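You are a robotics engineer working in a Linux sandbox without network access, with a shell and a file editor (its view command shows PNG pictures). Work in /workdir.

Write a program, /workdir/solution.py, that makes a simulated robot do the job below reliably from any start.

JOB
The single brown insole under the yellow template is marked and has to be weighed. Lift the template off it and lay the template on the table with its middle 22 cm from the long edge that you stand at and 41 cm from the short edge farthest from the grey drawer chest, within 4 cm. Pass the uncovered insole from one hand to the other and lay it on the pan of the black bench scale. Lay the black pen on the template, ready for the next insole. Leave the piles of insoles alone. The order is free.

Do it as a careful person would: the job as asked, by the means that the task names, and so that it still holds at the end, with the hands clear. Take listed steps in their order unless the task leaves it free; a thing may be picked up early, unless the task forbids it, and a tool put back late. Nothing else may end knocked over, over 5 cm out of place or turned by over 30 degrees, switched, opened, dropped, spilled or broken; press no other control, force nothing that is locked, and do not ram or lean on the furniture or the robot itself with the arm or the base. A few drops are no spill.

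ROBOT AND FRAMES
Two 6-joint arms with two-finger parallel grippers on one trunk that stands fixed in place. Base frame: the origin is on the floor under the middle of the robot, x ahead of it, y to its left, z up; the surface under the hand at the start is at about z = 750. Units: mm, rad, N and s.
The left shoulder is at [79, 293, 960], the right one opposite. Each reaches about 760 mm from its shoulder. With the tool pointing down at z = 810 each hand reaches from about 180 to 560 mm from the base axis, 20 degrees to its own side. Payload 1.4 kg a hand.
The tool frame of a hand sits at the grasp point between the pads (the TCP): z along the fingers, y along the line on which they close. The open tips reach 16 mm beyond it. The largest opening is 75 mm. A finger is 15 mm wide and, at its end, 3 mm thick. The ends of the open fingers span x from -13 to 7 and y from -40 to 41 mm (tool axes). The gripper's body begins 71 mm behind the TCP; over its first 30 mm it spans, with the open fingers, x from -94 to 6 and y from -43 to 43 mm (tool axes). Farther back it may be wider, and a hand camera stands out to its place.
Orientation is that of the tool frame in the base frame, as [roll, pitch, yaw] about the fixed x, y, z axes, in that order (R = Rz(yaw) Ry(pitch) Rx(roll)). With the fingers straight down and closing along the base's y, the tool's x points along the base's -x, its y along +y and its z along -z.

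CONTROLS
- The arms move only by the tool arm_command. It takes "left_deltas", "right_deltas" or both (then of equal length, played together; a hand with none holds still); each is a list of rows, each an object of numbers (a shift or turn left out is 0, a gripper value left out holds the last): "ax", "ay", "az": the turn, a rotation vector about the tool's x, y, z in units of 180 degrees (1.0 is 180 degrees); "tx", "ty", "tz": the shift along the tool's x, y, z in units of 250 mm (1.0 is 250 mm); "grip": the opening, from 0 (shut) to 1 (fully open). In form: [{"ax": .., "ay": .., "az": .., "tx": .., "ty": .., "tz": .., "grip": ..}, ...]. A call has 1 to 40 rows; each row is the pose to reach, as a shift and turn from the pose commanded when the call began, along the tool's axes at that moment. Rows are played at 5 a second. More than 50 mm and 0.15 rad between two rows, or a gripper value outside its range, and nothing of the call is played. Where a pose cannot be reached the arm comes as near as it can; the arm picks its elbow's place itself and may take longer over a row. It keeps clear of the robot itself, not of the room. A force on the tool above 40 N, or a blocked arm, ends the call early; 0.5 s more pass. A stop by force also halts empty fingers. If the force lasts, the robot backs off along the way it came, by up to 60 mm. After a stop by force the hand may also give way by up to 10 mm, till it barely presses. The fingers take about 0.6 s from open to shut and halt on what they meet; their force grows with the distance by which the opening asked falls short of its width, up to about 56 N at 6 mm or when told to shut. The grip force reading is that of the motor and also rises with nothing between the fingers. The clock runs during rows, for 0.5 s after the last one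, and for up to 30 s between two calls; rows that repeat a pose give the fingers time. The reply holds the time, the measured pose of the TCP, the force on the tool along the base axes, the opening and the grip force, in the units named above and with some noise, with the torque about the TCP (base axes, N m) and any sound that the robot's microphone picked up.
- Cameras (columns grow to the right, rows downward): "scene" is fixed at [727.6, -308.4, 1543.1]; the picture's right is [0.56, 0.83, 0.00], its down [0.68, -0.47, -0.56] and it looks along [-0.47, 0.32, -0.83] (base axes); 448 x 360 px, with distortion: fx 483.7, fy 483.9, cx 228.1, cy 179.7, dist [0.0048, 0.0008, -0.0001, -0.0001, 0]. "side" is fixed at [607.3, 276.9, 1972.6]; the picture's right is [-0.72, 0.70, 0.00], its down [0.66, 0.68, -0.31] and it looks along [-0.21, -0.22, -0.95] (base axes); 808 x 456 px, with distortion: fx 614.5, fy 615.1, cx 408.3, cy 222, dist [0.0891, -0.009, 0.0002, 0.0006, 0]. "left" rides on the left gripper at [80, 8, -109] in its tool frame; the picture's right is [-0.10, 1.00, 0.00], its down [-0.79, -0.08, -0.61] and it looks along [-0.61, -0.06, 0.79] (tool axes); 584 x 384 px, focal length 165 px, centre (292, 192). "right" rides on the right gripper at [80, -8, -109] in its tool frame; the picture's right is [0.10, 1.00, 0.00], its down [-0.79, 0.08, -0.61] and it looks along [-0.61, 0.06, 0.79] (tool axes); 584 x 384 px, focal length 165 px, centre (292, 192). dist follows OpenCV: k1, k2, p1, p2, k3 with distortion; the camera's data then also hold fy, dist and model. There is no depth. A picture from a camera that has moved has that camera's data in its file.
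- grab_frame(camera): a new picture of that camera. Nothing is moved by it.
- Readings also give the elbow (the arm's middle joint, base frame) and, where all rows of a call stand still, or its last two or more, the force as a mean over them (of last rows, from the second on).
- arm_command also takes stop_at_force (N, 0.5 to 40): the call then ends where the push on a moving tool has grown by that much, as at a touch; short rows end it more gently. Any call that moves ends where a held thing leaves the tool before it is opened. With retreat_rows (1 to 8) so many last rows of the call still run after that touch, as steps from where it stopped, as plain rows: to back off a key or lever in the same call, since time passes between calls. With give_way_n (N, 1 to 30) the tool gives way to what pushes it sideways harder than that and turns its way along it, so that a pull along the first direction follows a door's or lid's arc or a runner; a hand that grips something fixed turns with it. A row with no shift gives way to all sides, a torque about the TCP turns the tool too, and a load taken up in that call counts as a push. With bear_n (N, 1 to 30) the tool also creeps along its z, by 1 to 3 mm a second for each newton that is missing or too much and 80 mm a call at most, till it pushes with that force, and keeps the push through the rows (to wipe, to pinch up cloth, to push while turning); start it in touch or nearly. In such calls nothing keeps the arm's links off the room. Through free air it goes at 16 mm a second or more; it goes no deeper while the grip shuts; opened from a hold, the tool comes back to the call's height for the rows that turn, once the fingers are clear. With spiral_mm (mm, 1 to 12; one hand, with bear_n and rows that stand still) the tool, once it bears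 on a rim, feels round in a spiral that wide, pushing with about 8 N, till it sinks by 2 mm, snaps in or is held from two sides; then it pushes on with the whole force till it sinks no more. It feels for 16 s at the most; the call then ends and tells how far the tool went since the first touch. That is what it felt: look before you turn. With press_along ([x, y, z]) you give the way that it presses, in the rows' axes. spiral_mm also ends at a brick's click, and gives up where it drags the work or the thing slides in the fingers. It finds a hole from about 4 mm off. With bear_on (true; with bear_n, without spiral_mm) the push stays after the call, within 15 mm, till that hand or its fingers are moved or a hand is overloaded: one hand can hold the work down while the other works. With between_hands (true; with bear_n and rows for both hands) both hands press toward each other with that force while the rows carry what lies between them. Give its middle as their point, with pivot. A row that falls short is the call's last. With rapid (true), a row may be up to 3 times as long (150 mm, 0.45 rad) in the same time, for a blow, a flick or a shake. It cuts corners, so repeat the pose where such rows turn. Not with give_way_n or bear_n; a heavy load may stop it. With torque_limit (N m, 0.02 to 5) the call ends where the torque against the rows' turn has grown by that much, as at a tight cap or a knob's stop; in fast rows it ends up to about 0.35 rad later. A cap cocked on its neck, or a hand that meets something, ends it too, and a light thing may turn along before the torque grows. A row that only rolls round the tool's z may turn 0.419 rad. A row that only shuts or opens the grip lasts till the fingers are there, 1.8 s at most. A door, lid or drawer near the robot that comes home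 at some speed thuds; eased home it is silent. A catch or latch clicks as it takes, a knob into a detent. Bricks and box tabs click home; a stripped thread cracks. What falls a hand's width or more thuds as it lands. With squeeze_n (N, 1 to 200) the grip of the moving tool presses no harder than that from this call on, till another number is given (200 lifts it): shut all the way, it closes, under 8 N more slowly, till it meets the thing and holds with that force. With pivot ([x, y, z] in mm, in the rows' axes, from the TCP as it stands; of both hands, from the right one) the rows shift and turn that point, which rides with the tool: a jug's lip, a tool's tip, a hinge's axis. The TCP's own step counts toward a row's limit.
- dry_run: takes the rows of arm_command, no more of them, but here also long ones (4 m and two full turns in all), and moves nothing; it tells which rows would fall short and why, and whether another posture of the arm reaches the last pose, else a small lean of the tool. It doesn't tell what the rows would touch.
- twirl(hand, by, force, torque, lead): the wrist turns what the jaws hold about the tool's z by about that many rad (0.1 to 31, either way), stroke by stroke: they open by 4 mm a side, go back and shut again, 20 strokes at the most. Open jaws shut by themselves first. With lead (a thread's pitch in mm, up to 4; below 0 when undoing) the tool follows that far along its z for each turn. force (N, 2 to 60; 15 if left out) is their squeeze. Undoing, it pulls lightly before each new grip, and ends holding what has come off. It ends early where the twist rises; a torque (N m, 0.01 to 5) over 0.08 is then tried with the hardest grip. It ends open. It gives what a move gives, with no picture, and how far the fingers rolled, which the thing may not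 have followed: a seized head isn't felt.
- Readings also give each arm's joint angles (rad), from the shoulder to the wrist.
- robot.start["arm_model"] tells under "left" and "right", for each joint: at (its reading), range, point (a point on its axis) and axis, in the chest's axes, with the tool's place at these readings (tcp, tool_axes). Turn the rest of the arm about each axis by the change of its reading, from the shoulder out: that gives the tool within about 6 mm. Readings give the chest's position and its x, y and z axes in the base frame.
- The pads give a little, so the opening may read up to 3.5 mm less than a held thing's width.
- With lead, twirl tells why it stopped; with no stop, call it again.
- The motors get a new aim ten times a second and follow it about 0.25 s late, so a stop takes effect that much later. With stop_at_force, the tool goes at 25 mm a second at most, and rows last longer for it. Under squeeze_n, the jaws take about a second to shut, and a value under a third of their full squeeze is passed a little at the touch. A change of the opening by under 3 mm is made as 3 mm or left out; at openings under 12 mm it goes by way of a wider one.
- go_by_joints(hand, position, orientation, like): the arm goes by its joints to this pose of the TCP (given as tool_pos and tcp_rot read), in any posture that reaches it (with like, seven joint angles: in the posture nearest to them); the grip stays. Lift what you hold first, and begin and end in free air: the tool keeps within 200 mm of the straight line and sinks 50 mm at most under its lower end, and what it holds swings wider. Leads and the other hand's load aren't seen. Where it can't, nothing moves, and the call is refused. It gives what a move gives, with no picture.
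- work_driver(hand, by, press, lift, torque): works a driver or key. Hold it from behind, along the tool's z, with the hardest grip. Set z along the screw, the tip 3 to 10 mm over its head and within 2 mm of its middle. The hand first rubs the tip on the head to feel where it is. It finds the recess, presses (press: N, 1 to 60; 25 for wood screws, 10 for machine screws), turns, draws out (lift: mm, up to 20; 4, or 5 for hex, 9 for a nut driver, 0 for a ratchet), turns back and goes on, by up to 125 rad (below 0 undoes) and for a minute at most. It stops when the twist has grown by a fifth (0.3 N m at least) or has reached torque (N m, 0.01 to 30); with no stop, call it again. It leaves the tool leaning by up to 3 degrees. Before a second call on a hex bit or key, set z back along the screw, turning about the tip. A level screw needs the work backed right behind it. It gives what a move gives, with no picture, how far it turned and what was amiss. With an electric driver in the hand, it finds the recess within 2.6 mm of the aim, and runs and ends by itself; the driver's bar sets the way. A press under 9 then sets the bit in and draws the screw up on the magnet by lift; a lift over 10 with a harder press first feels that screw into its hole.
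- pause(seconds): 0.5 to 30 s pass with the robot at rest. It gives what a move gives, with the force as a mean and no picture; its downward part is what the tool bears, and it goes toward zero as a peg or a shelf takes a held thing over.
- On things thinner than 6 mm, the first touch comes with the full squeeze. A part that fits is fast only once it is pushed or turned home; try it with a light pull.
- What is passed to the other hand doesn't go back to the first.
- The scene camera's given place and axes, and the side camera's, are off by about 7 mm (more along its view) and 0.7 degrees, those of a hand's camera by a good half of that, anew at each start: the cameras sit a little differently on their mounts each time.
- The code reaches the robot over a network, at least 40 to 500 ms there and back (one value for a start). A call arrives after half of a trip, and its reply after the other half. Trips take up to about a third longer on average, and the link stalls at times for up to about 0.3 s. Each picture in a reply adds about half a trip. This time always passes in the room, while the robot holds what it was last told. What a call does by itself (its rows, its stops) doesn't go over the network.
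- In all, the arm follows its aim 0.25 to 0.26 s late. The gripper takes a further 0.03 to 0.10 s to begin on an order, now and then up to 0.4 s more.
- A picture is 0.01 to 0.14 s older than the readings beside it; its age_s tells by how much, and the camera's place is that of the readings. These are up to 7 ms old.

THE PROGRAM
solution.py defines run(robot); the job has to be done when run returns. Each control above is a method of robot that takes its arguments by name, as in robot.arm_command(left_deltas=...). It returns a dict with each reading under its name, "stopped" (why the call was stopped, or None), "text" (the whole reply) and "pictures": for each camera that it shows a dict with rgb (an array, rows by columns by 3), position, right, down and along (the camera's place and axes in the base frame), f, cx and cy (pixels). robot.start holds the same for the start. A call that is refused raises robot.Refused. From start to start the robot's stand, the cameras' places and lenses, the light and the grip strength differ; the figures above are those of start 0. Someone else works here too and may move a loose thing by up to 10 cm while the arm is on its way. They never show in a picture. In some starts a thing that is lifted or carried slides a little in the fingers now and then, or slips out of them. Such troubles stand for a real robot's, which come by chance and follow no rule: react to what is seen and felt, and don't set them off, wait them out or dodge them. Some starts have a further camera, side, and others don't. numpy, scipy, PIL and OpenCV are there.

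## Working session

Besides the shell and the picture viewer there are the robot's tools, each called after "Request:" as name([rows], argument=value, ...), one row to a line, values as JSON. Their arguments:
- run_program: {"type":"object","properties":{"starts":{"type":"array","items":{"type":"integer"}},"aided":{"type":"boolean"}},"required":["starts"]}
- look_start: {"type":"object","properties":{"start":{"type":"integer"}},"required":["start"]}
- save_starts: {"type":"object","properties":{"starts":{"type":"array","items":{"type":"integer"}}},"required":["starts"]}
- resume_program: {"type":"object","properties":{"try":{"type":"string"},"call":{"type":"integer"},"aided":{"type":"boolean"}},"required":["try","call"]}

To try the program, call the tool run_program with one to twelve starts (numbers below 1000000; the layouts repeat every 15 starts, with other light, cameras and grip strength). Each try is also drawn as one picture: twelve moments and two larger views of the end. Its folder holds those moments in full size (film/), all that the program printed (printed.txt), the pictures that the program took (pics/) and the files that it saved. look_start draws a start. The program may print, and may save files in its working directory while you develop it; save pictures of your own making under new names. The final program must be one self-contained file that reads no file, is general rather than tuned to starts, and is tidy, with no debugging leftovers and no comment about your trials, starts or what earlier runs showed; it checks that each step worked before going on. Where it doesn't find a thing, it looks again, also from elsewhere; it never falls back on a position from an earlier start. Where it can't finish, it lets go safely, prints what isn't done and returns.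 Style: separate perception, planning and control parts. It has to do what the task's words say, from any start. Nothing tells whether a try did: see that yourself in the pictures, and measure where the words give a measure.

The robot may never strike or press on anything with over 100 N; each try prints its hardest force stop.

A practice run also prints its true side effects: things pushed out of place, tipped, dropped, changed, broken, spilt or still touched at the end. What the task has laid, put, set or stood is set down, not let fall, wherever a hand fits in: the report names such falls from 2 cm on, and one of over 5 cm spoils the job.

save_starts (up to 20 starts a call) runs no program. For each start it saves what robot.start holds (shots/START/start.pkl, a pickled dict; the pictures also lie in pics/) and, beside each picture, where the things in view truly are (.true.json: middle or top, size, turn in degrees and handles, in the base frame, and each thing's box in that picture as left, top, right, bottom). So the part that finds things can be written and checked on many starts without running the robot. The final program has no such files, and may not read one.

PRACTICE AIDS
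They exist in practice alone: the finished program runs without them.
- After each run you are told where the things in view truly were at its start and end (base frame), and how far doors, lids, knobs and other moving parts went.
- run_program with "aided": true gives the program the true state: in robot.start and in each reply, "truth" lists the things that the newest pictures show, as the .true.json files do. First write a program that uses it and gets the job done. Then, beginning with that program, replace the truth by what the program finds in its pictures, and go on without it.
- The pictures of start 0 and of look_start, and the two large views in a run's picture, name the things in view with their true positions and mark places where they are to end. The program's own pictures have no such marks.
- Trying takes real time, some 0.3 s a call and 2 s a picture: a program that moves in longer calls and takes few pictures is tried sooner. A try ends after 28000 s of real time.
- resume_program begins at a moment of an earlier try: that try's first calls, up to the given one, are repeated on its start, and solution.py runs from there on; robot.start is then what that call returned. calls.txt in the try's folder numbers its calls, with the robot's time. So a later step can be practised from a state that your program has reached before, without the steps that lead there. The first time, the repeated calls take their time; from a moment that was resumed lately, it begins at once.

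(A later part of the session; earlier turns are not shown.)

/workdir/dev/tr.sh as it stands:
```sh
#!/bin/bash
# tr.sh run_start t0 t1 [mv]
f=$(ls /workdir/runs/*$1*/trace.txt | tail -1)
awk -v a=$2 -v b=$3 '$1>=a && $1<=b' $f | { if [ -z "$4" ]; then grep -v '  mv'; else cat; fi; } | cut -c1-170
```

```bash
cd /workdir/dev; ./tr.sh 040_start2015 286 372 1 | grep -v "mount\|  fit.* pen" | cut -c1-135 | head -130
```

```text
 287.3     mv l [457.5  30.1 793.7] err [-3.7 -1.3  3.4] F [ 0.8 -0.9  0.1] o 0.0 19.9   
 287.3 DROPPED ('pen', '') 0.4601049018091387
 288.9 PRINT Setback in laying the pen on the template: the pen slipped out of the left hand.
 288.9 == recover
 290.3     mv l [457.7  30.4 793.7] err [-3.5 -1.   3.4] F [-0.6  0.3 -0.3] o 44.2 0.0   
 291.9     mv l [456.2  32.6 851.2] err [-1.2  2.  -8.8] F [-5.2  2.  -1.6] o 44.2 0.0   
 291.9 == pick
 293.6     mv l [400.8 102.4 871.9] err [ 1.8 -3.6 -3.1] F [ 1.9 -2.7 -1.4] o 74.9 0.1   
 293.6   search 61 pen 0.56 [438.3  32.5] -78; 0.42 [422.3 118.5] 99;
 295.5     mv l [426.   91.8 877.3] err [-0.9  3.   2.3] F [-7.8  5.  -1.6] o 74.9 0.1   
 295.5   search 62 pen 0.55 [438.9  30.8] -78; 0.41 [422.9 116.8] 99;
 295.5 plan left 0 0.0 30 [552.5   6.7 757.6] [  0.    0.  -47.4]
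 295.5 == lift
 297.6     mv l [438.8  32.7 807.5] err [ 1.6 -1.   6. ] F [ 3.8 -0.1  0.8] o 50.9 0.2   
 298.9     mv l [435.7  33.8 799.7] err [ 0.5 -0.9  4.2] F [-6.8  3.8  0.4] o 34.6 0.0   
 298.9  follow pen [-4.  -1.1 43. ]
 299.9     mv l [438.8  28.8 780.3] err [ 2.3 -2.1  6.9] F [1.7 0.5 3.1] o 34.6 0.0   
 300.8     mv l [436.8  30.4 776.9] err [ 2.2 -1.8  6.1] F [ 0.2 -0.3  1.7] o 34.6 0.0   
 300.8  follow pen [-1.6 -0.4 20.1]
 301.8     mv l [437.4  29.2 771.2] err [ 3.1 -1.3  7.6] F [0.8 1.4 3.8] o 34.6 0.0   
 302.6     mv l [436.4  29.2 768.5] err [ 2.9 -1.   6.4] F [0.4 0.9 1.6] o 34.6 0.0   
 303.4     mv l [435.4  29.7 768.1] err [ 1.8 -0.1  4.7] F [-2.2  1.6  1.4] o 34.6 0.1   
 304.3     mv l [435.9  29.8 768.6] err [1.2 0.9 3.6] F [-4.5  3.2  1.5] o 34.6 0.1   
 305.1     mv l [436.4  29.  769.7] err [1.1 1.  3.6] F [0.2 1.  0.3] o 34.6 0.2   
 305.1  follow pen [-0.2 -0.8 12.7]
 306.1     mv l [435.7  29.1 768.6] err [0.4 1.1 5. ] F [-7.4  3.9  1.8] o 34.6 0.1   
 306.9     mv l [435.3  29.7 764.7] err [-0.3  1.7  3.6] F [-3.9  2.7  2. ] o 34.6 0.1   
 307.8     mv l [434.8  29.6 763.1] err [-1.4  1.9  4.5] F [-4.3  2.1  0.8] o 34.6 0.2   
 308.6     mv l [435.3  29.1 759.8] err [-1.7  1.7  3.7] F [-5.9  3.1  2.5] o 34.6 0.1   
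 309.4     mv l [436.   29.4 756.9] err [-1.5  2.1  3.3] F [-4.   3.3  0.8] o 34.6 0.1   
 310.2     mv l [437.6  28.6 755.9] err [-0.2  1.6  4.8] F [-3.1  1.9  1.4] o 34.6 0.0   
 311.0     mv l [438.4  27.8 754.8] err [1.1 0.6 6.2] F [-1.8  1.7  1.2] o 34.6 0.0   
 311.9     mv l [438.9  26.8 753.2] err [ 2.5 -0.9  7.1] F [-0.3  0.   1.8] o 34.6 0.1   
 312.7     mv l [438.6  28.  750.6] err [ 3.3 -0.7  7. ] F [0.1 0.9 0.9] o 34.6 0.0   
 313.5     mv l [438.3  28.3 749.4] err [ 4.  -0.8  8.3] F [0.2 0.3 3.1] o 34.3 0.0   
 314.3     mv l [438.3  28.2 749.3] err [ 4.9 -1.3 10.7] F [2.9 0.  3.9] o 34.3 0.1   
 315.1     mv l [438.1  28.  749.3] err [ 5.6 -1.8 13.1] F [ 1.9 -0.9  5.6] o 34.3 0.1   
 315.1 touch True [438.1  28.  749.3]
 315.1  follow pen [ 1.1  0.8 -7.8]
 315.1 == seize
 318.4     mv l [440.9  26.6 749. ] err [ 8.1 -3.  12.8] F [-2.4  3.3  4.3] o 8.6 23.5   
 320.0     mv l [430.7  33.2 770.9] err [ -9.5   6.2 -16. ] F [ 5.  -2.2 -6.1] o 8.6 24.1   
 321.0     mv l [437.9  31.3 783.2] err [-12.2  10.6 -19.7] F [ 1.8 -1.  -6. ] o 8.6 23.9   
 321.8     mv l [441.2  28.9 786.9] err [-11.9  12.7 -19.8] F [ 4.  -1.3 -2.8] o 8.6 23.8   
 321.8  load pen [ 0.7  0.1 -6.8] [ 0.2  0.  -0.4] 8.6 23.8
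 321.8 == carry
 323.7     mv l [563.7 -10.1 809.2] err [-2.2 -2.5  5.4] F [-12.5   6.3  -1. ] o 8.6 24.3   
 324.8     mv l [556.3   4.6 786.4] err [ 0.8 -4.1  8. ] F [-10.9   5.4   0.1] o 8.6 23.8   
 325.6     mv l [553.7   6.7 784.4] err [ 1.5 -3.6  8.6] F [-6.2  1.4  1.4] o 8.6 23.6   
 325.6  load pen [-1.2 -0.1 -6. ] [ 0.2 -1.4 -0.9] 8.6 23.6
 325.6   search 68 template 0.56 [538.2  18.7] -48;
 325.6   fit 68 template 0.83 w1.00 [538.7  17.6 753.5] [  1.8  -1.7 -46.9]
 325.6 == set_down
 326.8     mv l [547.    8.9 766.3] err [-3.4  0.5 -4.4] F [-3.4  1.3  0.5] o 8.6 23.4   
 327.6     mv l [551.2   6.  773.6] err [ -4.3   1.9 -10.3] F [ 4.4 -1.2 -2.5] o 8.6 24.1   
 328.4     mv l [553.2   3.4 780. ] err [-3.3  1.  -9.9] F [-1.3  0.3 -1.5] o 8.6 23.7   
 329.3     mv l [553.3   3.1 780.2] err [-3.2  0.7 -7.2] F [ 4.1 -1.7 -1. ] o 8.6 23.6   
 330.1     mv l [553.6   3.2 779.2] err [-2.9  0.7 -5.7] F [ 6.8 -4.9 -1. ] o 8.6 22.9   
 330.9     mv l [554.6   3.  779. ] err [-1.8  0.5 -3.4] F [ 3.9 -3.2 -0.4] o 8.6 23.6   
 331.7     mv l [553.    1.9 776.4] err [-2.8 -0.8 -3.5] F [ 0.8 -0.1 -0.2] o 8.6 23.4   
 332.5     mv l [554.    3.1 776.6] err [-1.9 -0.4 -0.8] F [ 1.4 -1.   0.2] o 8.6 23.4   
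 333.3     mv l [553.9   3.2 775.1] err [-1.7 -0.4  0.2] F [ 2.7 -1.2  0.1] o 8.6 23.7   
 334.1     mv l [554.7   2.9 774.3] err [-0.6 -0.8  1.9] F [ 2.1 -1.5  1. ] o 8.6 23.7   
 335.0     mv l [554.2   2.3 773.3] err [-0.4 -1.6  3.4] F [ 5.7 -2.9  0.4] o 8.6 23.9   
 335.8     mv l [552.9   3.9 769.2] err [-1.2 -0.6  1.8] F [ 2.7 -0.7  0.6] o 8.6 23.2   
 336.6     mv l [553.3   3.4 769. ] err [-1.  -0.7  4.1] F [-2.7  0.9  1.6] o 8.6 22.8   
 337.4     mv l [554.4   2.9 769. ] err [ 0.  -1.2  6.6] F [-0.4  0.7  1.6] o 8.6 24.2   
 338.2     mv l [553.7   1.7 767.4] err [-0.1 -2.6  7.5] F [-2.4  0.6  2.2] o 8.6 24.0   
 339.1     mv l [554.6   2.5 766.4] err [ 0.9 -2.7  9. ] F [-3.8  1.5  3.2] o 8.6 23.4   
 339.9     mv l [554.3   3.4 763.5] err [ 1.3 -2.1  8.6] F [-3.5  0.6  2.2] o 8.6 23.2   
 340.7     mv l [554.2   2.3 762.7] err [ 1.7 -3.2 10.2] F [ 5.7 -2.8  0.7] o 8.6 24.1   
 341.5     mv l [554.1   3.3 759.1] err [ 2.1 -2.7  9.2] F [-0.1 -0.6  2.7] o 8.6 23.7   
 342.3     mv l [554.1   3.2 759. ] err [ 2.5 -2.8 11.5] F [ 4.1 -2.9  3.9] o 8.6 23.6   
 343.1     mv l [554.2   3.3 758.7] err [ 3.  -2.8 13.7] F [ 3.7 -3.3  4.9] o 8.6 23.6   
 343.1 touch True [554.2   3.3 758.7]
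 344.0     mv l [554.4   3.3 759.5] err [ 3.1 -2.8 10.5] F [ 8.  -5.5  2.2] o 8.6 23.0   
 346.0     mv l [554.2   2.8 759.5] err [ 2.9 -3.3 10.5] F [0.1 0.  0. ] o 14.6 0.1   
 347.2     mv l [554.3   2.9 759.5] err [ 3.  -3.2 10.5] F [ 0.3 -0.9  0.3] o 37.7 0.1   
 348.8     mv l [550.6   4.1 818.6] err [ -3.3   1.  -10.8] F [ 5.7 -2.4 -2.8] o 37.7 0.1   
 351.4 == check_pen
 352.3     mv l [548.9   6.4 850. ] err [-2.1  1.2 -9.9] F [-3.5  2.3 -3.1] o 37.7 0.1   
 353.8     mv l [498.1  55.6 868.8] err [-2.8 -2.3 -6.2] F [ 3.  -1.7 -2.1] o 74.6 0.1   
 353.8   search 69 template 0.81 [538.7  21.6] -48; 0.45 [614.7 -56.4] 135;
 353.8   fit 69 template 0.98 w1.00 [540.6  21.1 751.4] [  1.6  -2.3 -47.6]
 353.8   search 69 pen 0.69 [24.  2.] 0; 0.43 [-58.   2.] 180;
 353.8 == check_template
 355.1     mv l [501.   60.3 869.2] err [-2.3 -1.5 -5.8] F [ 3.9 -3.2 -0.5] o 74.6 0.0   
 355.1   search 70 template 0.82 [538.6  23.1] -48; 0.44 [614.6 -56.9] 135;
 355.1   fit 70 template 0.97 w1.00 [540.   21.  750.7] [  1.8  -2.2 -47.5]
 355.1 == check_insole
 358.5     mv l [271.7 377.8 976.7] err [ 1.8 -2.2 -3.4] F [ 3.3 -0.4 -0.9] o 74.6 0.0   
 361.1     mv r [ 401.  -196.8  876. ] err [-3.  -2.3  1. ] F [-5.8 -2.1  0. ] o 74.9 0.0   
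 361.1   search 71 insole 0.77 [ 463.2 -165.8] -150; 0.41 [ 371.2 -221.8] 33;
 361.1   fit 71 insole 0.97 w1.00 [ 464.  -166.7  775.2] [  -3.9   -3.  -149.5]
 361.1   search 71 scale 0.51 [ 459.9 -140.2] -63; 0.31 [403.9 -24.2] 114;
 361.1   fit 71 scale 0.67 w1.00 [ 467.5 -138.2  764.2] [  0.3   1.6 -62.4]
 361.1 == check_pen
 364.3     mv r [ 269.6 -379.1  977.5] err [-0.4  0.8 -2.5] F [-1.5  1.2 -2.9] o 74.9 0.1   
 367.3     mv l [503.5  61.7 880.3] err [0.5 0.2 5.3] F [ 3.6 -0.7  1.4] o 74.6 0.1   
 367.3   search 72 template 0.82 [536.  21.] -48; 0.44 [612. -59.] 135;
 367.3   fit 72 template 0.96 w1.00 [538.5  18.6 750.4] [  2.   -2.2 -47.9]
 367.3   search 72 pen 0.70 [22.  2.] 0; 0.43 [-58.   4.] 180;
 367.3 == recover
 370.8     mv l [270.  375.6 979.5] err [ 0.2 -4.3 -0.6] F [ 1.   0.  -2.8] o 74.6 0.0   
 370.8 PRINT Done: laying the template at its place on the table
 370.8 PRINT Done: passing the insole from hand to hand onto the scale
 370.8 PRINT Done: laying the pen on the template
```

View /workdir/runs/040_start2015/film.png

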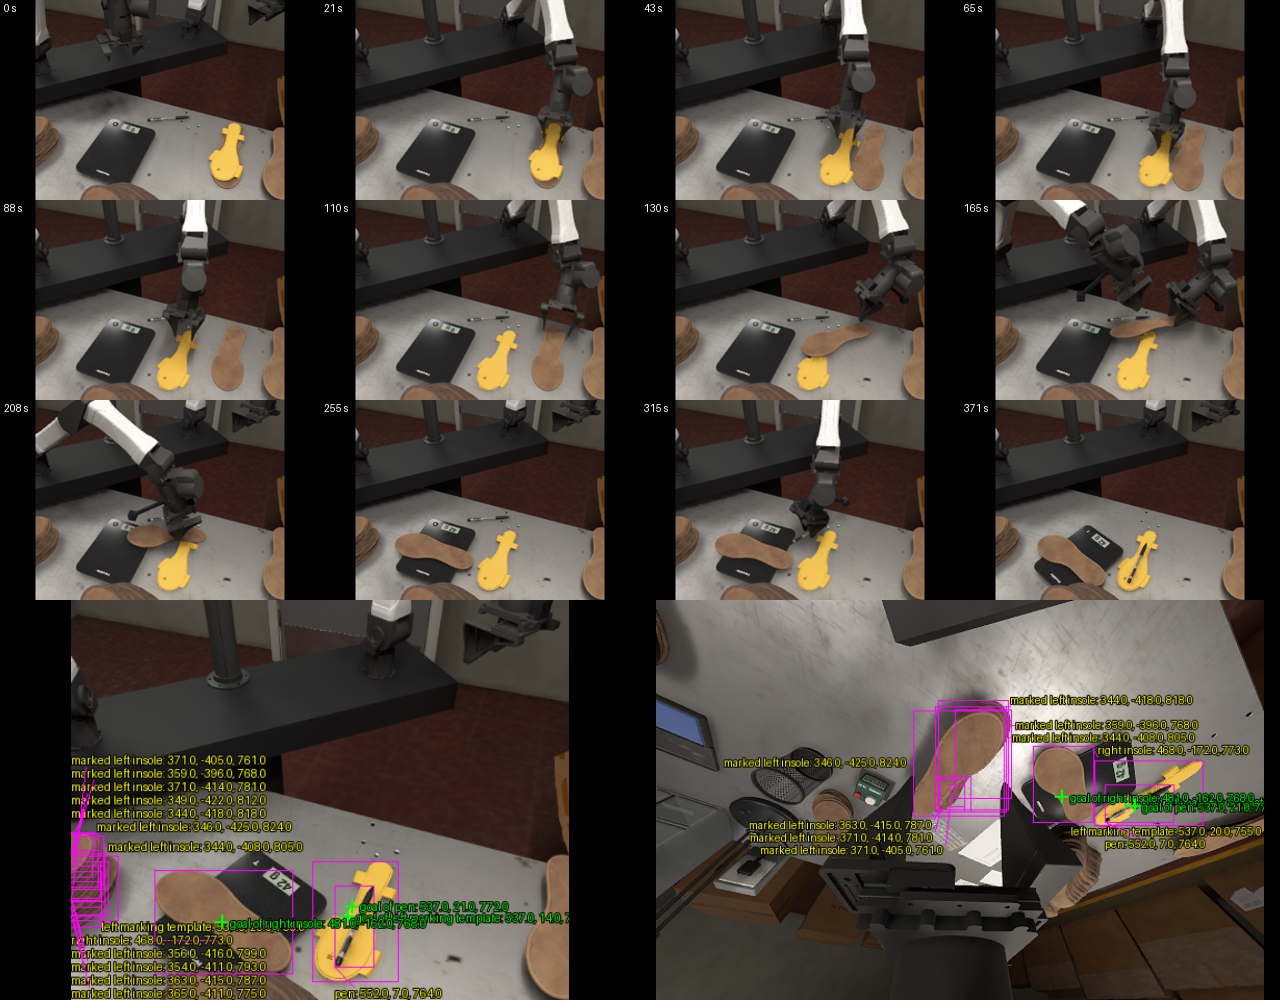

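```bash
cd /workdir/dev; ls /workdir/runs/040_start2015/film; python3 vp.py 040_start2015 3 1.0 0 0 584 384 62 64 66 67 68 69; grep -n "fit 6[2-8]" /workdir/runs/040_start2015/trace.txt | cut -c1-120
```

```text
00_0s.png
01_21s.png
02_43s.png
03_65s.png
04_88s.png
05_110s.png
06_130s.png
07_165s.png
08_208s.png
09_255s.png
10_315s.png
11_371s.png
489: 295.5   fit 62 pen 0.90 w1.00 [437.   33.7 754.5] [ -0.1   0.7 -79.3]
494: 298.9   fit 63 pen 0.89 w1.00 [436.9  30.1 756.6] [ -0.    0.7 -79.1]
495: 298.9   fit 63 pen 0.89 w1.00 [436.9  30.  756.6] [ -0.    0.7 -79.1]
499: 300.8   fit 64 pen 0.83 w1.00 [436.7  28.9 757.1] [ -0.1  -1.3 -79. ]
500: 300.8   fit 64 pen 0.83 w1.00 [436.5  28.8 756.8] [  0.   -0.9 -79.1]
507: 305.1   fit 65 pen 0.86 w1.00 [435.9  29.  757.3] [ -0.1  -0.9 -79.3]
508: 305.1   fit 65 pen 0.86 w1.00 [435.9  28.9 757.3] [ -0.1  -0.8 -79.3]
523: 315.1   fit 66 pen 0.81 w1.00 [436.3  28.7 757.4] [ -0.1  -1.6 -78.8]
524: 315.1   fit 66 pen 0.82 w1.00 [436.3  28.8 757.3] [ -0.   -1.5 -78.8]
531: 321.8   fit 67 pen 0.83 w1.00 [ 3.3 -0.1  9.7] [-180.   -30.   179.6]
532: 321.8   fit 67 pen 0.83 w1.00 [ 3.2 -0.1  9.7] [-180.   -30.   179.6]
538: 325.6   fit 68 pen 0.83 w1.00 [ 1.9  0.2 11.5] [-179.6  -31.4  178.9]
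539: 325.6   fit 68 pen 0.83 w1.00 [ 1.9  0.2 11.5] [-179.6  -31.4  178.9]
542: 325.6   fit 68 template 0.83 w1.00 [538.7  17.6 753.5] [  1.8  -1.7 -46.9]
```

View /workdir/dev/out/t.png

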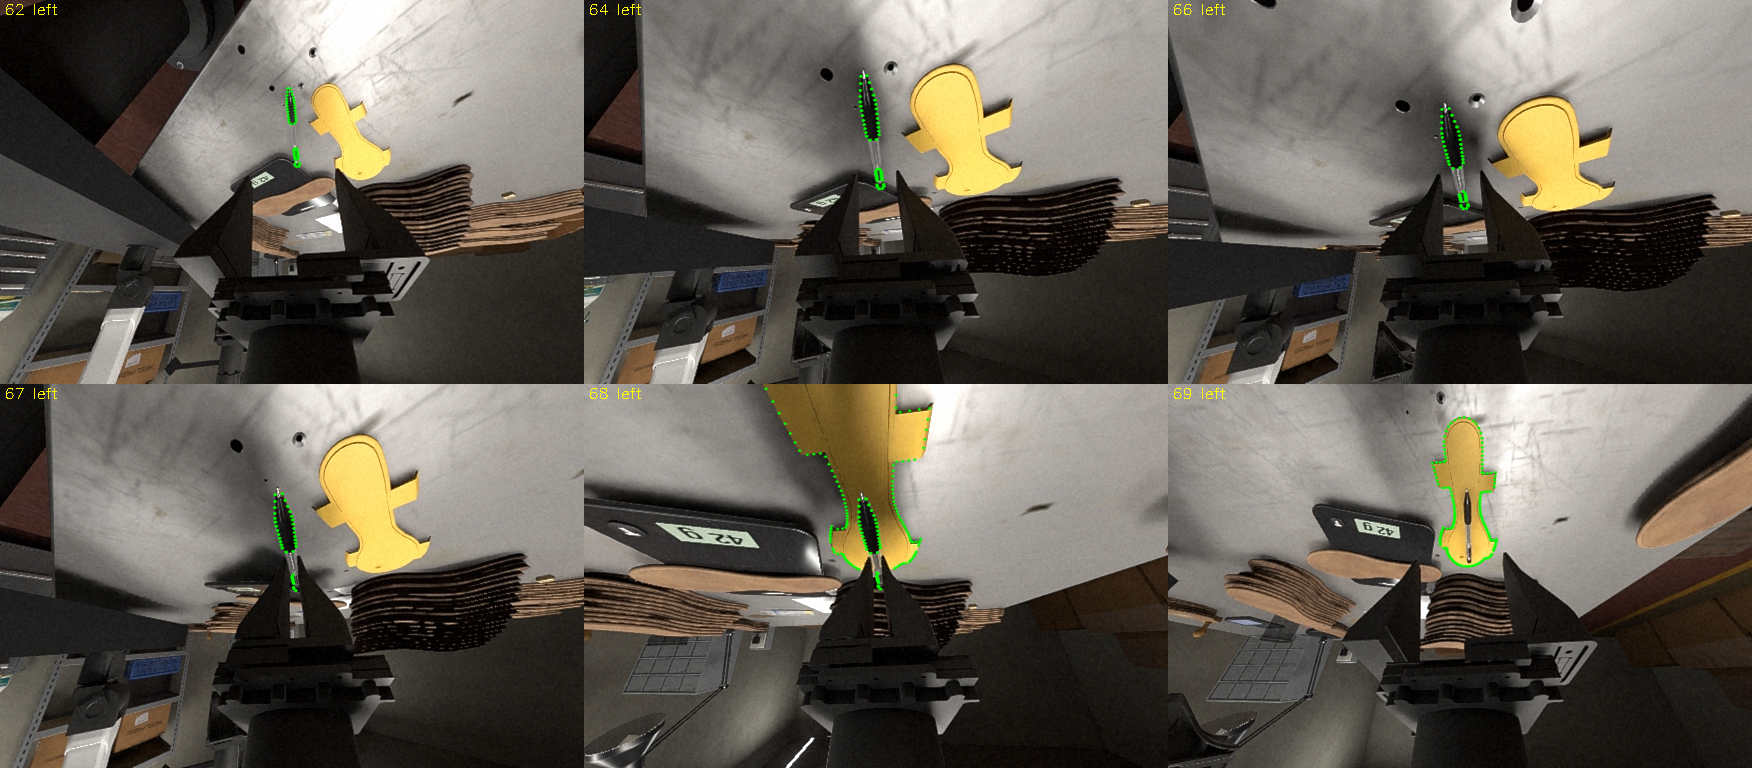

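```bash
cd /workdir/dev; ./tr.sh 040_start2016 263 300 1 | grep -v "mount" | cut -c1-125 | awk 'NR<12 || /follow|load|==/ || NR>44' | head -50; echo; ./tr.sh 040_start2017 231 330 1 | grep -v "mount" | cut -c1-135 | head -135
```

```text
 264.0     mv l [381.9 -47.  799.4] err [-2.4 -0.9  2.2] F [ 1.8 -0.6 -0.1] o 0.0 5.1   
 264.0 DROPPED ('pen', '') 0.4288388053729328
 265.6 PRINT Setback in laying the pen on the template: the pen slipped out of the left hand.
 265.6 == recover
 266.9     mv l [381.9 -46.9 799.3] err [-2.4 -0.8  2.1] F [-0.2 -0.6  0.2] o 43.7 0.0   
 268.3     mv l [380.  -43.9 850.8] err [-1.7  2.9 -9.2] F [-0.3 -0.4 -2.4] o 43.7 0.0   
 268.3 == pick
 270.1     mv l [325.2  31.9 871.6] err [ 0.4 -1.3 -3.4] F [ 6.5 -5.5  0.8] o 74.8 0.0   
 270.1   search 63 pen 0.48 [352.5 -58.6] -69; 0.42 [324.5  29.4] 105;
 270.1   fit 63 pen 0.77 w1.00 [350.6 -45.5 767.4] [  0.3  -1.1 -70.8]
 272.0     mv l [331.4   9.5 875.5] err [-1.   3.   0.5] F [-1.1  2.4 -0.9] o 74.8 0.0   
 272.0 == lift
 274.3  follow pen [-0.4 -0.1 50.4]
 275.9  follow pen [ 1.  -1.8 19. ]
 279.9  follow pen [ 0.3 -2.1 11. ]
 288.4 touch True [347.7 -49.7 754.6]
 288.4   fit 68 pen 0.62 w1.00 [351.3 -61.2 751.6] [  0.1   1.8 -74.4]
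 288.4   fit 68 pen 0.80 w1.00 [350.1 -49.3 759.9] [  0.1  -1.9 -70.6]
 288.4  follow pen [-0.7 -2.4 -5.2]
 288.4 == seize
 291.5     mv l [349.3 -55.3 754.7] err [ 1.6 -4.8 10.1] F [-1.9  1.4  4.5] o 9.0 30.2   
 293.1     mv l [343.1 -46.5 776.4] err [ -5.7   8.1 -16.2] F [-0.5 -0.6 -6.4] o 8.5 28.7   
 294.0     mv l [346.  -49.9 789.2] err [ -8.8  13.  -19.6] F [-2.2  2.6 -4. ] o 8.5 28.7   
 294.8     mv l [347.6 -51.8 790.8] err [-10.4  16.2 -21.4] F [ 0.8  0.  -4.4] o 8.5 28.5   
 294.8   fit 69 pen 0.91 w1.00 [ 7.3 -0.2  9.5] [-179.9  -29.4  180. ]
 294.8   fit 69 pen 0.91 w1.00 [ 7.3 -0.2  9.5] [-179.9  -29.4  180. ]
 294.8  load pen [ 4.3  0.2 -5. ] [-0.1  0.6 -0. ] 8.5 28.5
 294.8 == carry
 296.8     mv l [497.1 -93.7 817.9] err [ 1.  -3.1  9.8] F [-10.1   8.    1. ] o 8.5 28.7   
 297.7     mv l [484.7 -74.6 785.9] err [ 1.  -4.6  7.9] F [ 1.7 -1.6  0.3] o 8.5 29.0   
 297.7   fit 70 pen 0.92 w1.00 [ 4.8 -0.2 11.2] [-179.8  -27.   179.8]
 297.7   fit 70 pen 0.92 w1.00 [ 4.8 -0.2 11.2] [-179.8  -27.   179.8]
 297.7  load pen [ 1.1  0.2 -4.8] [-0.1  3.  -0.2] 8.5 29.0
 297.7   search 70 template 0.47 [465.1 -62.3] -42;
 297.7   fit 70 template 0.76 w1.00 [463.4 -60.8 756.3] [  0.4  -3.7 -43.5]
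 297.7 == set_down
 298.8     mv l [480.5 -68.6 779.9] err [1.9 1.1 4.3] F [-8.   9.2  0.6] o 8.5 28.2   
 299.5     mv l [480.5 -73.6 784.2] err [2.9 1.9 5. ] F [-5.3  4.8  0.1] o 8.5 28.7   

 232.1     mv r [481.1 -44.1 799.5] err [-0.9  2.1 -1.1] F [ 1.2  1.5 -0.3] o 0.0 0.0   
 232.1 DROPPED ('insole', 'right') 0.7190498184196368
 233.7 PRINT Setback in passing the insole from hand to hand onto the scale: the insole slipped out of the right hand.
 233.7 == recover
 235.0     mv r [481.1 -44.2 799.5] err [-0.9  2.  -1.1] F [ 0.6  1.4 -0.6] o 43.6 0.1   
 236.2     mv r [478.7 -45.6 853. ] err [-2.2 -1.3 -6.9] F [-1.3 -0.3 -3.7] o 43.6 0.0   
 236.2 == pick_insole
 238.0     mv r [454.2  45.6 878.7] err [ 1.4 -2.6  3.6] F [-9.4 -7.  -0.7] o 74.6 0.0   
 238.0   search 53 insole 0.48 [498.7  14.5] 45; 0.43 [552.7  70.5] -138;
 238.0   fit 53 insole 0.60 w1.00 [507.6  27.3 753.5] [-14.1  12.5  56.6]
 238.0   fit 53 insole 0.25 w1.00 [568.2  90.4 748.1] [  31.2   18.2 -137.3]
 238.0   fit 53 insole 0.13 w1.00 [454.2  53.4 803.2] [ -2.   19.1 -76.9]
 241.9     mv r [ 269.4 -379.3  978.8] err [-0.5  0.8 -1.2] F [-1.1  0.6 -1.6] o 74.6 0.0   
 241.9   search 54 insole 0.66 [502. -12.] -123; 0.50 [728. -74.] -141; 0.44 [532.  28.] -126;
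 241.9   search 55 insole 0.65 [490. -16.] -123; 0.50 [714. 284.] -45; 0.44 [520.  24.] -126;
 246.1     mv r [473.8 -60.7 878.4] err [ 1.7 -2.6  3.4] F [-9.2 -5.7 -1.6] o 74.6 0.1   
 246.1   search 56 insole 0.65 [516.  10.] -126; 0.43 [538.  56.] 57;
 246.1   fit 56 insole 0.57 w1.00 [501.8 -10.3 749.1] [   0.5    7.2 -125.1]
 246.1   fit 56 insole 0.48 w1.00 [523.8  35.7 751.7] [-13.5  10.9  57.4]
 246.1   fit 56 insole 0.57 w1.00 [501.8 -10.3 749.1] [   0.5    7.2 -125.1]
 248.2     mv r [ 608.  -169.3  878. ] err [0.2 2.3 2.9] F [-13.   -1.7  -2.4] o 74.6 0.1   
 248.2   search 57 insole
 248.2   fit 57 insole 0.43 w1.00 [729.1 -72.3 784.8] [   5.1   -3.2 -139.3]
 251.8     mv r [ 274.1 -379.9  978.3] err [ 4.1  0.1 -1.7] F [ 4.  -0.4  1.6] o 74.6 0.0   
 254.0     mv l [417.1 149.  951. ] err [-5.2  1.5  1. ] F [-7.   2.8 -3.3] o 74.8 0.1   
 254.0   search 58 insole 0.64 [494.  -4.] -123; 0.47 [ 392. -324.] 141; 0.47 [524.  36.] -123;
 256.8     mv l [270.1 378.9 979. ] err [ 0.1 -1.  -1. ] F [-0.5 -1.1 -1. ] o 74.8 0.1   
 258.4     mv r [ 351.4 -289.3  877.9] err [ 2.  -0.   2.9] F [-0.6 -0.8  1.8] o 74.6 0.0   
 258.4   search 59 insole 0.45 [ 408. -358.] 135; 0.42 [ 450. -400.] -54; 0.40 [ 488. -452.] 126;
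 258.4   fit 59 insole 0.48 w1.00 [ 402.2 -361.6  780.4] [ 11.   12.  128.6]
 258.4   fit 59 insole 0.50 w1.00 [ 419.4 -376.8  783.9] [-13.8  -8.5 -57.1]
 258.4   fit 59 insole 0.59 w1.00 [ 494.7 -502.6  771.8] [ -4.7   4.9 111.5]
 258.4   fit 59 insole 0.60 w1.00 [ 370.1 -340.8  849.8] [ 34.8  -8.3 133.7]
 262.1     mv r [495.1 -13.9 877.4] err [ 0.9 -3.7  2.4] F [-9.6 -6.3 -2.9] o 74.6 0.1   
 262.1   search 60 insole 0.62 [512.  12.] -126; 0.42 [542.  52.] -129;
 262.1   fit 60 insole 0.82 w1.00 [497.   -9.5 749.9] [   1.3    7.1 -125.2]
 263.4     mv r [463.5 -53.  871.5] err [-1.6  1.6 -3.5] F [7.1 5.2 0.3] o 74.6 0.0   
 263.4   search 61 insole 0.65 [517.    6.5] -126; 0.44 [541.   52.5] 57;
 263.4   fit 61 insole 0.56 w1.00 [503.1 -14.7 751.8] [   0.6    6.9 -125.4]
 263.4   fit 61 insole 0.53 w1.00 [527.5  33.7 750.8] [-14.3  10.1  55.6]
 263.4   fit 61 insole 0.56 w1.00 [503.1 -14.8 751.8] [   0.7    7.  -125.4]
 263.4 plan right -25 180 30 [ 487.1 -113.9  776.1] [   0.    0. -139.]
 263.4 crowd 0.00 0.09 0
 263.4 crowd 0.02 0.02 0
 263.4 == lift
 265.2     mv r [515.1   3.6 801.4] err [ 3.9 -0.5  6.9] F [-3.3 -4.2  1.7] o 74.6 0.0   
 266.0     mv r [512.    4.6 795.2] err [ 4.8 -0.1  7.6] F [-0.8 -2.8  2.2] o 74.6 0.1   
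 266.0   fit 62 insole 0.88 w1.00 [493.1  -8.9 759.3] [  -0.9    5.5 -125. ]
 266.0   fit 62 insole 0.42 w1.00 [489.3 -17.3 757. ] [   2.6    8.3 -123.3]
 266.0  follow insole [-25.5   7.6  33.1]
 266.9     mv r [500.   11.3 770.8] err [ 1.4 -1.2  2.7] F [-1.3 -1.   1.5] o 74.6 0.0   
 267.7     mv r [503.9  13.4 776.3] err [ 1.8 -0.3  3.4] F [ 0.3 -0.4 -0.8] o 74.6 0.0   
 267.7   fit 63 insole 0.86 w1.00 [493.  -11.3 760.6] [  -0.6    5.3 -124.9]
 267.7   fit 63 insole 0.86 w1.00 [493.1 -11.3 760.6] [  -0.6    5.3 -124.9]
 267.7  follow insole [-27.7  -4.8  13.5]
 268.6     mv r [506.1  12.3 774.8] err [4.1 0.9 9.2] F [3.2 1.6 1.7] o 74.6 0.2   
 269.4     mv r [501.3  10.6 766.5] err [1.6 0.7 6.8] F [0.1 0.7 2.6] o 74.6 0.0   
 270.1     mv r [501.8  11.2 766.6] err [-0.3  1.   4.5] F [-9.2 -4.8  1.5] o 74.6 0.0   
 270.9     mv r [504.5  10.8 768.6] err [0.5 0.9 4.2] F [-5.8 -4.3  1.2] o 74.6 0.0   
 270.9   fit 64 insole 0.84 w1.00 [493.4 -13.4 760.7] [  -0.2    5.2 -125.1]
 270.9   fit 64 insole 0.83 w1.00 [493.4 -13.4 760.7] [  -0.2    5.2 -125.1]
 270.9  follow insole [-27.1  -4.5   5.6]
 271.9     mv r [503.5  10.4 766.1] err [-0.4  0.6  4.2] F [-2.5 -1.3  2. ] o 74.6 0.0   
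 272.6     mv r [502.8  10.  762.5] err [-1.4 -0.   3.2] F [-2.9 -2.5  1.7] o 74.6 0.0   
 273.4     mv r [502.8  10.8 759.9] err [-2.3  0.4  3.1] F [-4.7 -2.8  1.7] o 74.6 0.0   
 274.2     mv r [503.3  10.6 758.4] err [-2.7  0.2  4.1] F [-4.8 -2.   2.7] o 74.6 0.0   
 275.0     mv r [504.7  11.2 758.5] err [-1.9  0.7  6.7] F [-5.6 -3.7  1.8] o 74.6 0.0   
 275.8     mv r [506.6  12.1 758.2] err [-0.   1.7  8.8] F [-3.2 -2.5  3.5] o 74.6 0.2   
 276.5     mv r [506.7  12.1 758.3] err [ 1.1  2.3 11.4] F [-0.1  0.   3.1] o 74.4 0.1   
 276.5 touch True [506.7  12.1 758.3]
 276.5   fit 65 insole 0.82 w1.00 [495.1 -11.9 760.8] [  -0.6    5.1 -125.5]
 276.5   fit 65 insole 0.81 w1.00 [495.3 -11.7 760.8] [  -0.7    5.1 -125.5]
 276.5  follow insole [-26.2  -3.4  -4.5]
 276.5 == seize
 278.7     mv r [507.8  14.1 758.6] err [ 2.1  4.2 11.7] F [2.3 0.8 2.9] o 56.6 7.0   
 280.8     mv r [501.4   9.9 780.5] err [ -6.   -3.8 -16. ] F [-5.6 -3.9 -2.4] o 46.4 13.7   
 281.8     mv r [504.2  10.7 790.6] err [ -9.3  -7.  -21.9] F [ 0.3  0.  -3.6] o 45.2 14.6   
 282.6     mv r [505.5  13.7 795.1] err [-11.4  -7.3 -21.5] F [-3.7 -2.3 -2.9] o 45.2 14.3   
 282.6   fit 66 insole 0.68 w0.74 [33.4 -1.8  2.6] [-179.6   15.2   -0.2]
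 282.6   fit 66 insole 0.51 w0.76 [30.7 -4.2  0.2] [-180.    16.2   -0.5]
 282.6   fit 66 insole 0.12 w0.74 [23.1  0.  -0.6] [-180.    51.1   -0.1]
 282.6   fit 66 insole 0.08 w0.75 [23.5 -2.  -3. ] [-179.3   47.4    0.7]
 282.6   fit 66 insole 0.64 w0.75 [35.5 -4.4 -4.3] [-179.8    7.3    2.6]
 282.6   fit 66 insole 0.65 w0.75 [33.6 -2.   2.7] [-179.5   14.4    0.1]
 282.6  load insole [-25.9  -4.4  -4.9] [-0.2  0.1  0.6] 45.2 14.3
 282.6 == carry
 283.5     mv r [507.3  14.1 801.7] err [-10.1  -6.7 -21.3] F [ 1.9  1.1 -4.7] o 45.2 14.6   
 285.1     mv r [518.6 -74.9 823.3] err [ 3.6 10.7 -0.1] F [ 8.4  5.  -1.8] o 45.2 14.4   
 286.1     mv r [508.1 -93.3 809.4] err [ 7.4 10.6  6.1] F [-0.4  1.3  0.2] o 45.2 14.9   
 286.9     mv r [506.8 -94.2 808. ] err [10.   9.8 11.1] F [1.4 0.8 0.6] o 45.2 15.2   
 287.6     mv r [503.9 -94.8 802.6] err [ 9.9  8.4 10.6] F [0.2 0.6 0.2] o 45.2 14.4   
 287.6   fit 67 insole 0.38 w0.73 [24.3 -0.6 13.5] [-179.8   10.7   -0.5]
 287.6   fit 67 insole 0.39 w0.73 [24.4 -0.6 13.5] [-179.9   10.8   -0.5]
 287.6   fit 67 insole 0.20 w0.74 [30.1 -0.9  5. ] [179.7  39.2  -0.8]
 287.6   fit 67 insole 0.02 w0.75 [21.5 -4.1 -5.4] [-179.2   50.     0.9]
 287.6   fit 67 insole 0.38 w0.74 [23.7 -0.5 14.7] [-179.9   10.2   -0.5]
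 287.6   fit 67 insole 0.38 w0.74 [23.7 -0.5 14.7] [-179.9   10.2   -0.5]
 287.6  load insole [-25.9  -4.4  -4.9] [-0.2  0.1  0.6] 45.2 14.4
 287.6 == set_down
 288.6     mv r [501.9 -95.5 796.2] err [7.9 6.3 8.9] F [-1.8 -0.1  1.6] o 45.2 14.2   
 289.4     mv r [500.5 -95.5 794.1] err [4.7 4.2 5.1] F [0.9 0.5 0. ] o 45.2 14.6   
 290.4     mv r [500.6 -95.6 794.3] err [1.6 2.  1.4] F [ 1.2  1.9 -0.1] o 45.2 14.5   
 291.1     mv r [500.1 -94.3 794.3] err [-2.   1.1 -2.2] F [-2.6 -1.4  0.6] o 45.2 14.5   
 292.1     mv r [501.2 -95.1 794.9] err [-4.6 -0.6 -5.2] F [ 5.7  2.4 -1.8] o 45.2 15.2   
 292.9     mv r [501.  -94.9 793.9] err [-4.8 -0.4 -3.7] F [ 3.   1.2 -0.7] o 45.2 14.9   
 293.6     mv r [501.  -94.8 793.7] err [-4.9 -0.2 -1.4] F [1.8 0.  0.2] o 45.2 15.1   
 294.4     mv r [501.2 -95.4 792.8] err [-4.8 -0.8  0.1] F [-4.  -0.1  1.6] o 45.2 15.3   
 295.2     mv r [501.2 -94.  791.5] err [-4.8  0.5  1.3] F [-1.2 -0.5  0.4] o 45.2 14.9   
 296.0     mv r [502.1 -94.5 789.1] err [-3.9  0.5  1.4] F [-0.5 -0.5  0.5] o 45.2 14.8   
 296.8     mv r [502.4 -94.  787.8] err [-3.2  1.3  2.6] F [-0.2  0.4  0.8] o 45.2 14.9   
 297.5     mv r [502.8 -93.6 785.4] err [-2.2  2.2  2.7] F [-0.4 -0.4  0.9] o 45.2 15.1   
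 298.3     mv r [503.1 -93.5 784.3] err [-1.2  3.1  4.1] F [0.6 0.5 1.5] o 45.2 14.8   
 299.1     mv r [503.5 -93.5 782.5] err [-0.   3.8  4.7] F [2.  2.1 0.2] o 45.2 14.4   
 299.8     mv r [503.3 -93.4 781.4] err [0.8 4.7 6.1] F [1.  2.  1.6] o 45.2 14.2   
 300.6     mv r [503.9 -92.9 778.9] err [2.3 6.  6.1] F [-2.2  0.1  1.6] o 45.2 15.2   
 301.4     mv r [502.6 -93.7 775.9] err [2.  6.2 5.6] F [1.3 0.3 0.7] o 45.2 14.3   
 302.2     mv r [502.2 -94.1 773.8] err [2.3 6.5 6. ] F [ 5.3  3.4 -0.9] o 45.2 14.6   
 303.0     mv r [501.1 -94.7 771.4] err [1.8 6.4 6.1] F [0.1 1.3 0.7] o 45.2 14.2   
 303.8     mv r [501.2 -94.8 769.1] err [1.8 6.5 6.3] F [0.7 1.2 0.8] o 45.2 15.2   
 304.7     mv r [500.3 -94.8 766.1] err [0.9 6.7 5.8] F [0.2 1.8 0.7] o 45.2 14.1   
 305.5     mv r [500.3 -95.2 763.7] err [0.6 6.4 5.9] F [0.  1.7 1.1] o 45.2 14.2   
 306.3     mv r [500.4 -95.  761. ] err [0.3 6.6 5.7] F [-1.5  1.1  1.2] o 45.2 14.5   
 307.1     mv r [500.4 -95.2 758.9] err [-0.1  6.4  6.1] F [0.9 1.4 0.8] o 45.2 15.5   
 307.8     mv r [500.5 -95.1 757.3] err [-0.3  6.5  7. ] F [-4.3  0.4  2. ] o 45.2 14.1   
 308.6     mv r [500.5 -95.1 756.9] err [-0.7  6.5  9.1] F [-3.5  0.2  5.1] o 45.2 14.8   
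 309.4     mv r [500.5 -95.  756.8] err [-1.   6.6 11.5] F [-4.5  0.3  4.2] o 45.2 14.5   
 309.4 touch True [500.5 -95.  756.8]
 310.1     mv r [500.6 -95.1 757.2] err [-0.9  6.5  7.9] F [-5.7 -0.3  2.6] o 45.2 14.2   
 311.9     mv r [500.  -94.6 757.4] err [-1.4  6.9  8.1] F [-3.5  0.1  4.2] o 52.2 6.6   
 313.1     mv r [499.  -96.8 758.3] err [-2.3  4.8  9.1] F [-2.8 -0.4  2.9] o 75.0 0.0   
 314.3     mv r [ 501.5 -100.1  760.2] err [0.  1.5 4. ] F [-7.6 -4.   0.9] o 75.0 0.1   
 315.6     mv r [ 499.3 -103.3  821. ] err [-2.  -3.  -9.3] F [ 3.6  2.2 -2.6] o 75.0 0.0   
 315.6 == check_insole
 316.4     mv r [ 497.  -105.1  852. ] err [-2.  -1.7 -8. ] F [ 2.6  1.2 -1.9] o 75.0 0.0   
 317.7     mv r [ 441.8 -151.3  870.4] err [-0.3  0.8 -4.6] F [10.   3.4  0.4] o 75.0 0.2   
```

```bash
cd /workdir/dev; python3 vp.py 040_start2017 4 0.8 0 0 584 384 24 41 46 50 52 53 60 62 65 66 67 68;  ./tr.sh 040_start2017 140 233 | grep -v "mount" | cut -c1-125 | grep -v "^ *[0-9.]*   fit" | head -70
```

```text
 141.1 DROPPED ('insole', 'left') 0.39171486832822905
 142.7 PRINT Setback in passing the insole from hand to hand onto the scale: the insole slipped out of the left hand.
 142.7 == recover
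 145.4 == pick_insole
 146.8   search 34 insole 0.78 [558.7 157.8] -66; 0.45 [742.7 279.8] -42; 0.43 [538.7 203.8] -69;
 148.5   search 35 insole 0.84 [557.7 160.4] -66; 0.46 [537.7 206.4] -69; 0.41 [581.7 116.4] 120;
 148.5 plan left -80 0.0 42 [558.9 158.3 751.2] [  0.    0.  -66.1]
 148.5 crowd 0.00 0.00 0
 148.5 crowd 0.00 0.11 -1.0
 148.5 == lift
 150.9  follow insole [-83.3  -4.6  39. ]
 151.8  follow insole [-83.5  -2.6  12.2]
 153.5  follow insole [-82.6  -0.7   5.2]
 157.5 touch True [531.3 228.2 752.4]
 157.5  follow insole [-82.    1.    0.5]
 157.5 == seize
 157.5 PRINT Setback in passing the insole from hand to hand onto the scale: the fingers are not astride the insole.
 157.5 == recover
 160.5 == pick_insole
 162.0   search 40 insole 0.82 [557.9 159.4] -66; 0.46 [537.9 205.4] -63; 0.41 [591.9  91.4] 120;
 162.0 plan left -80 0.0 42 [558.1 158.5 751.1] [  0.    0.  -64.6]
 162.0 crowd 0.00 0.00 0
 162.0 crowd 0.00 0.07 0
 162.0 == lift
 165.3  follow insole [-85.   -3.4  35.9]
 167.0  follow insole [-82.   -0.2  14.3]
 171.0  follow insole [-80.6  -2.5   3.6]
 181.2 touch True [528.4 225.1 750.7]
 181.2  follow insole [-80.1  -0.   -0.6]
 181.2 == seize
 187.4  load insole [-79.5  -0.1  -0.6] [ 0.4 -1.9 -0.2] 43.6 2.4
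 187.4 == hand_over
 187.4 spot [464.7  88.9 789.4] [   0.     0.  -100.8]
 187.4 == carry
 193.6  load insole [-77.7  -0.3  -2.5] [ -0.4 -10.8  -0.5] 42.8 14.9
 195.3  load insole [-77.7  -0.3  -2.5] [ -0.4 -10.8  -0.5] 43.0 15.6
 199.3   search 48 insole 0.60 [465.  101.1] -102; 0.44 [457.   51.1] -99;
 201.9  follow insole [ 22.5 -14.3  40.3]
 204.0  follow insole [ 2.9 -6.  21.1]
 208.0  follow insole [-7.6 -3.  -7.9]
 208.0 == seize
 215.7     STAY left ['left hand out of reach, approached as far as the arm can: row 5 (row 5: joint 4 at its end (1 is at th
 221.4  load insole [-4.5 -0.9 -4.9] [-0.7  0.3 -2.8] 48.4 20.8
 221.4 == carry
 232.1 DROPPED ('insole', 'right') 0.7190498184196368
```

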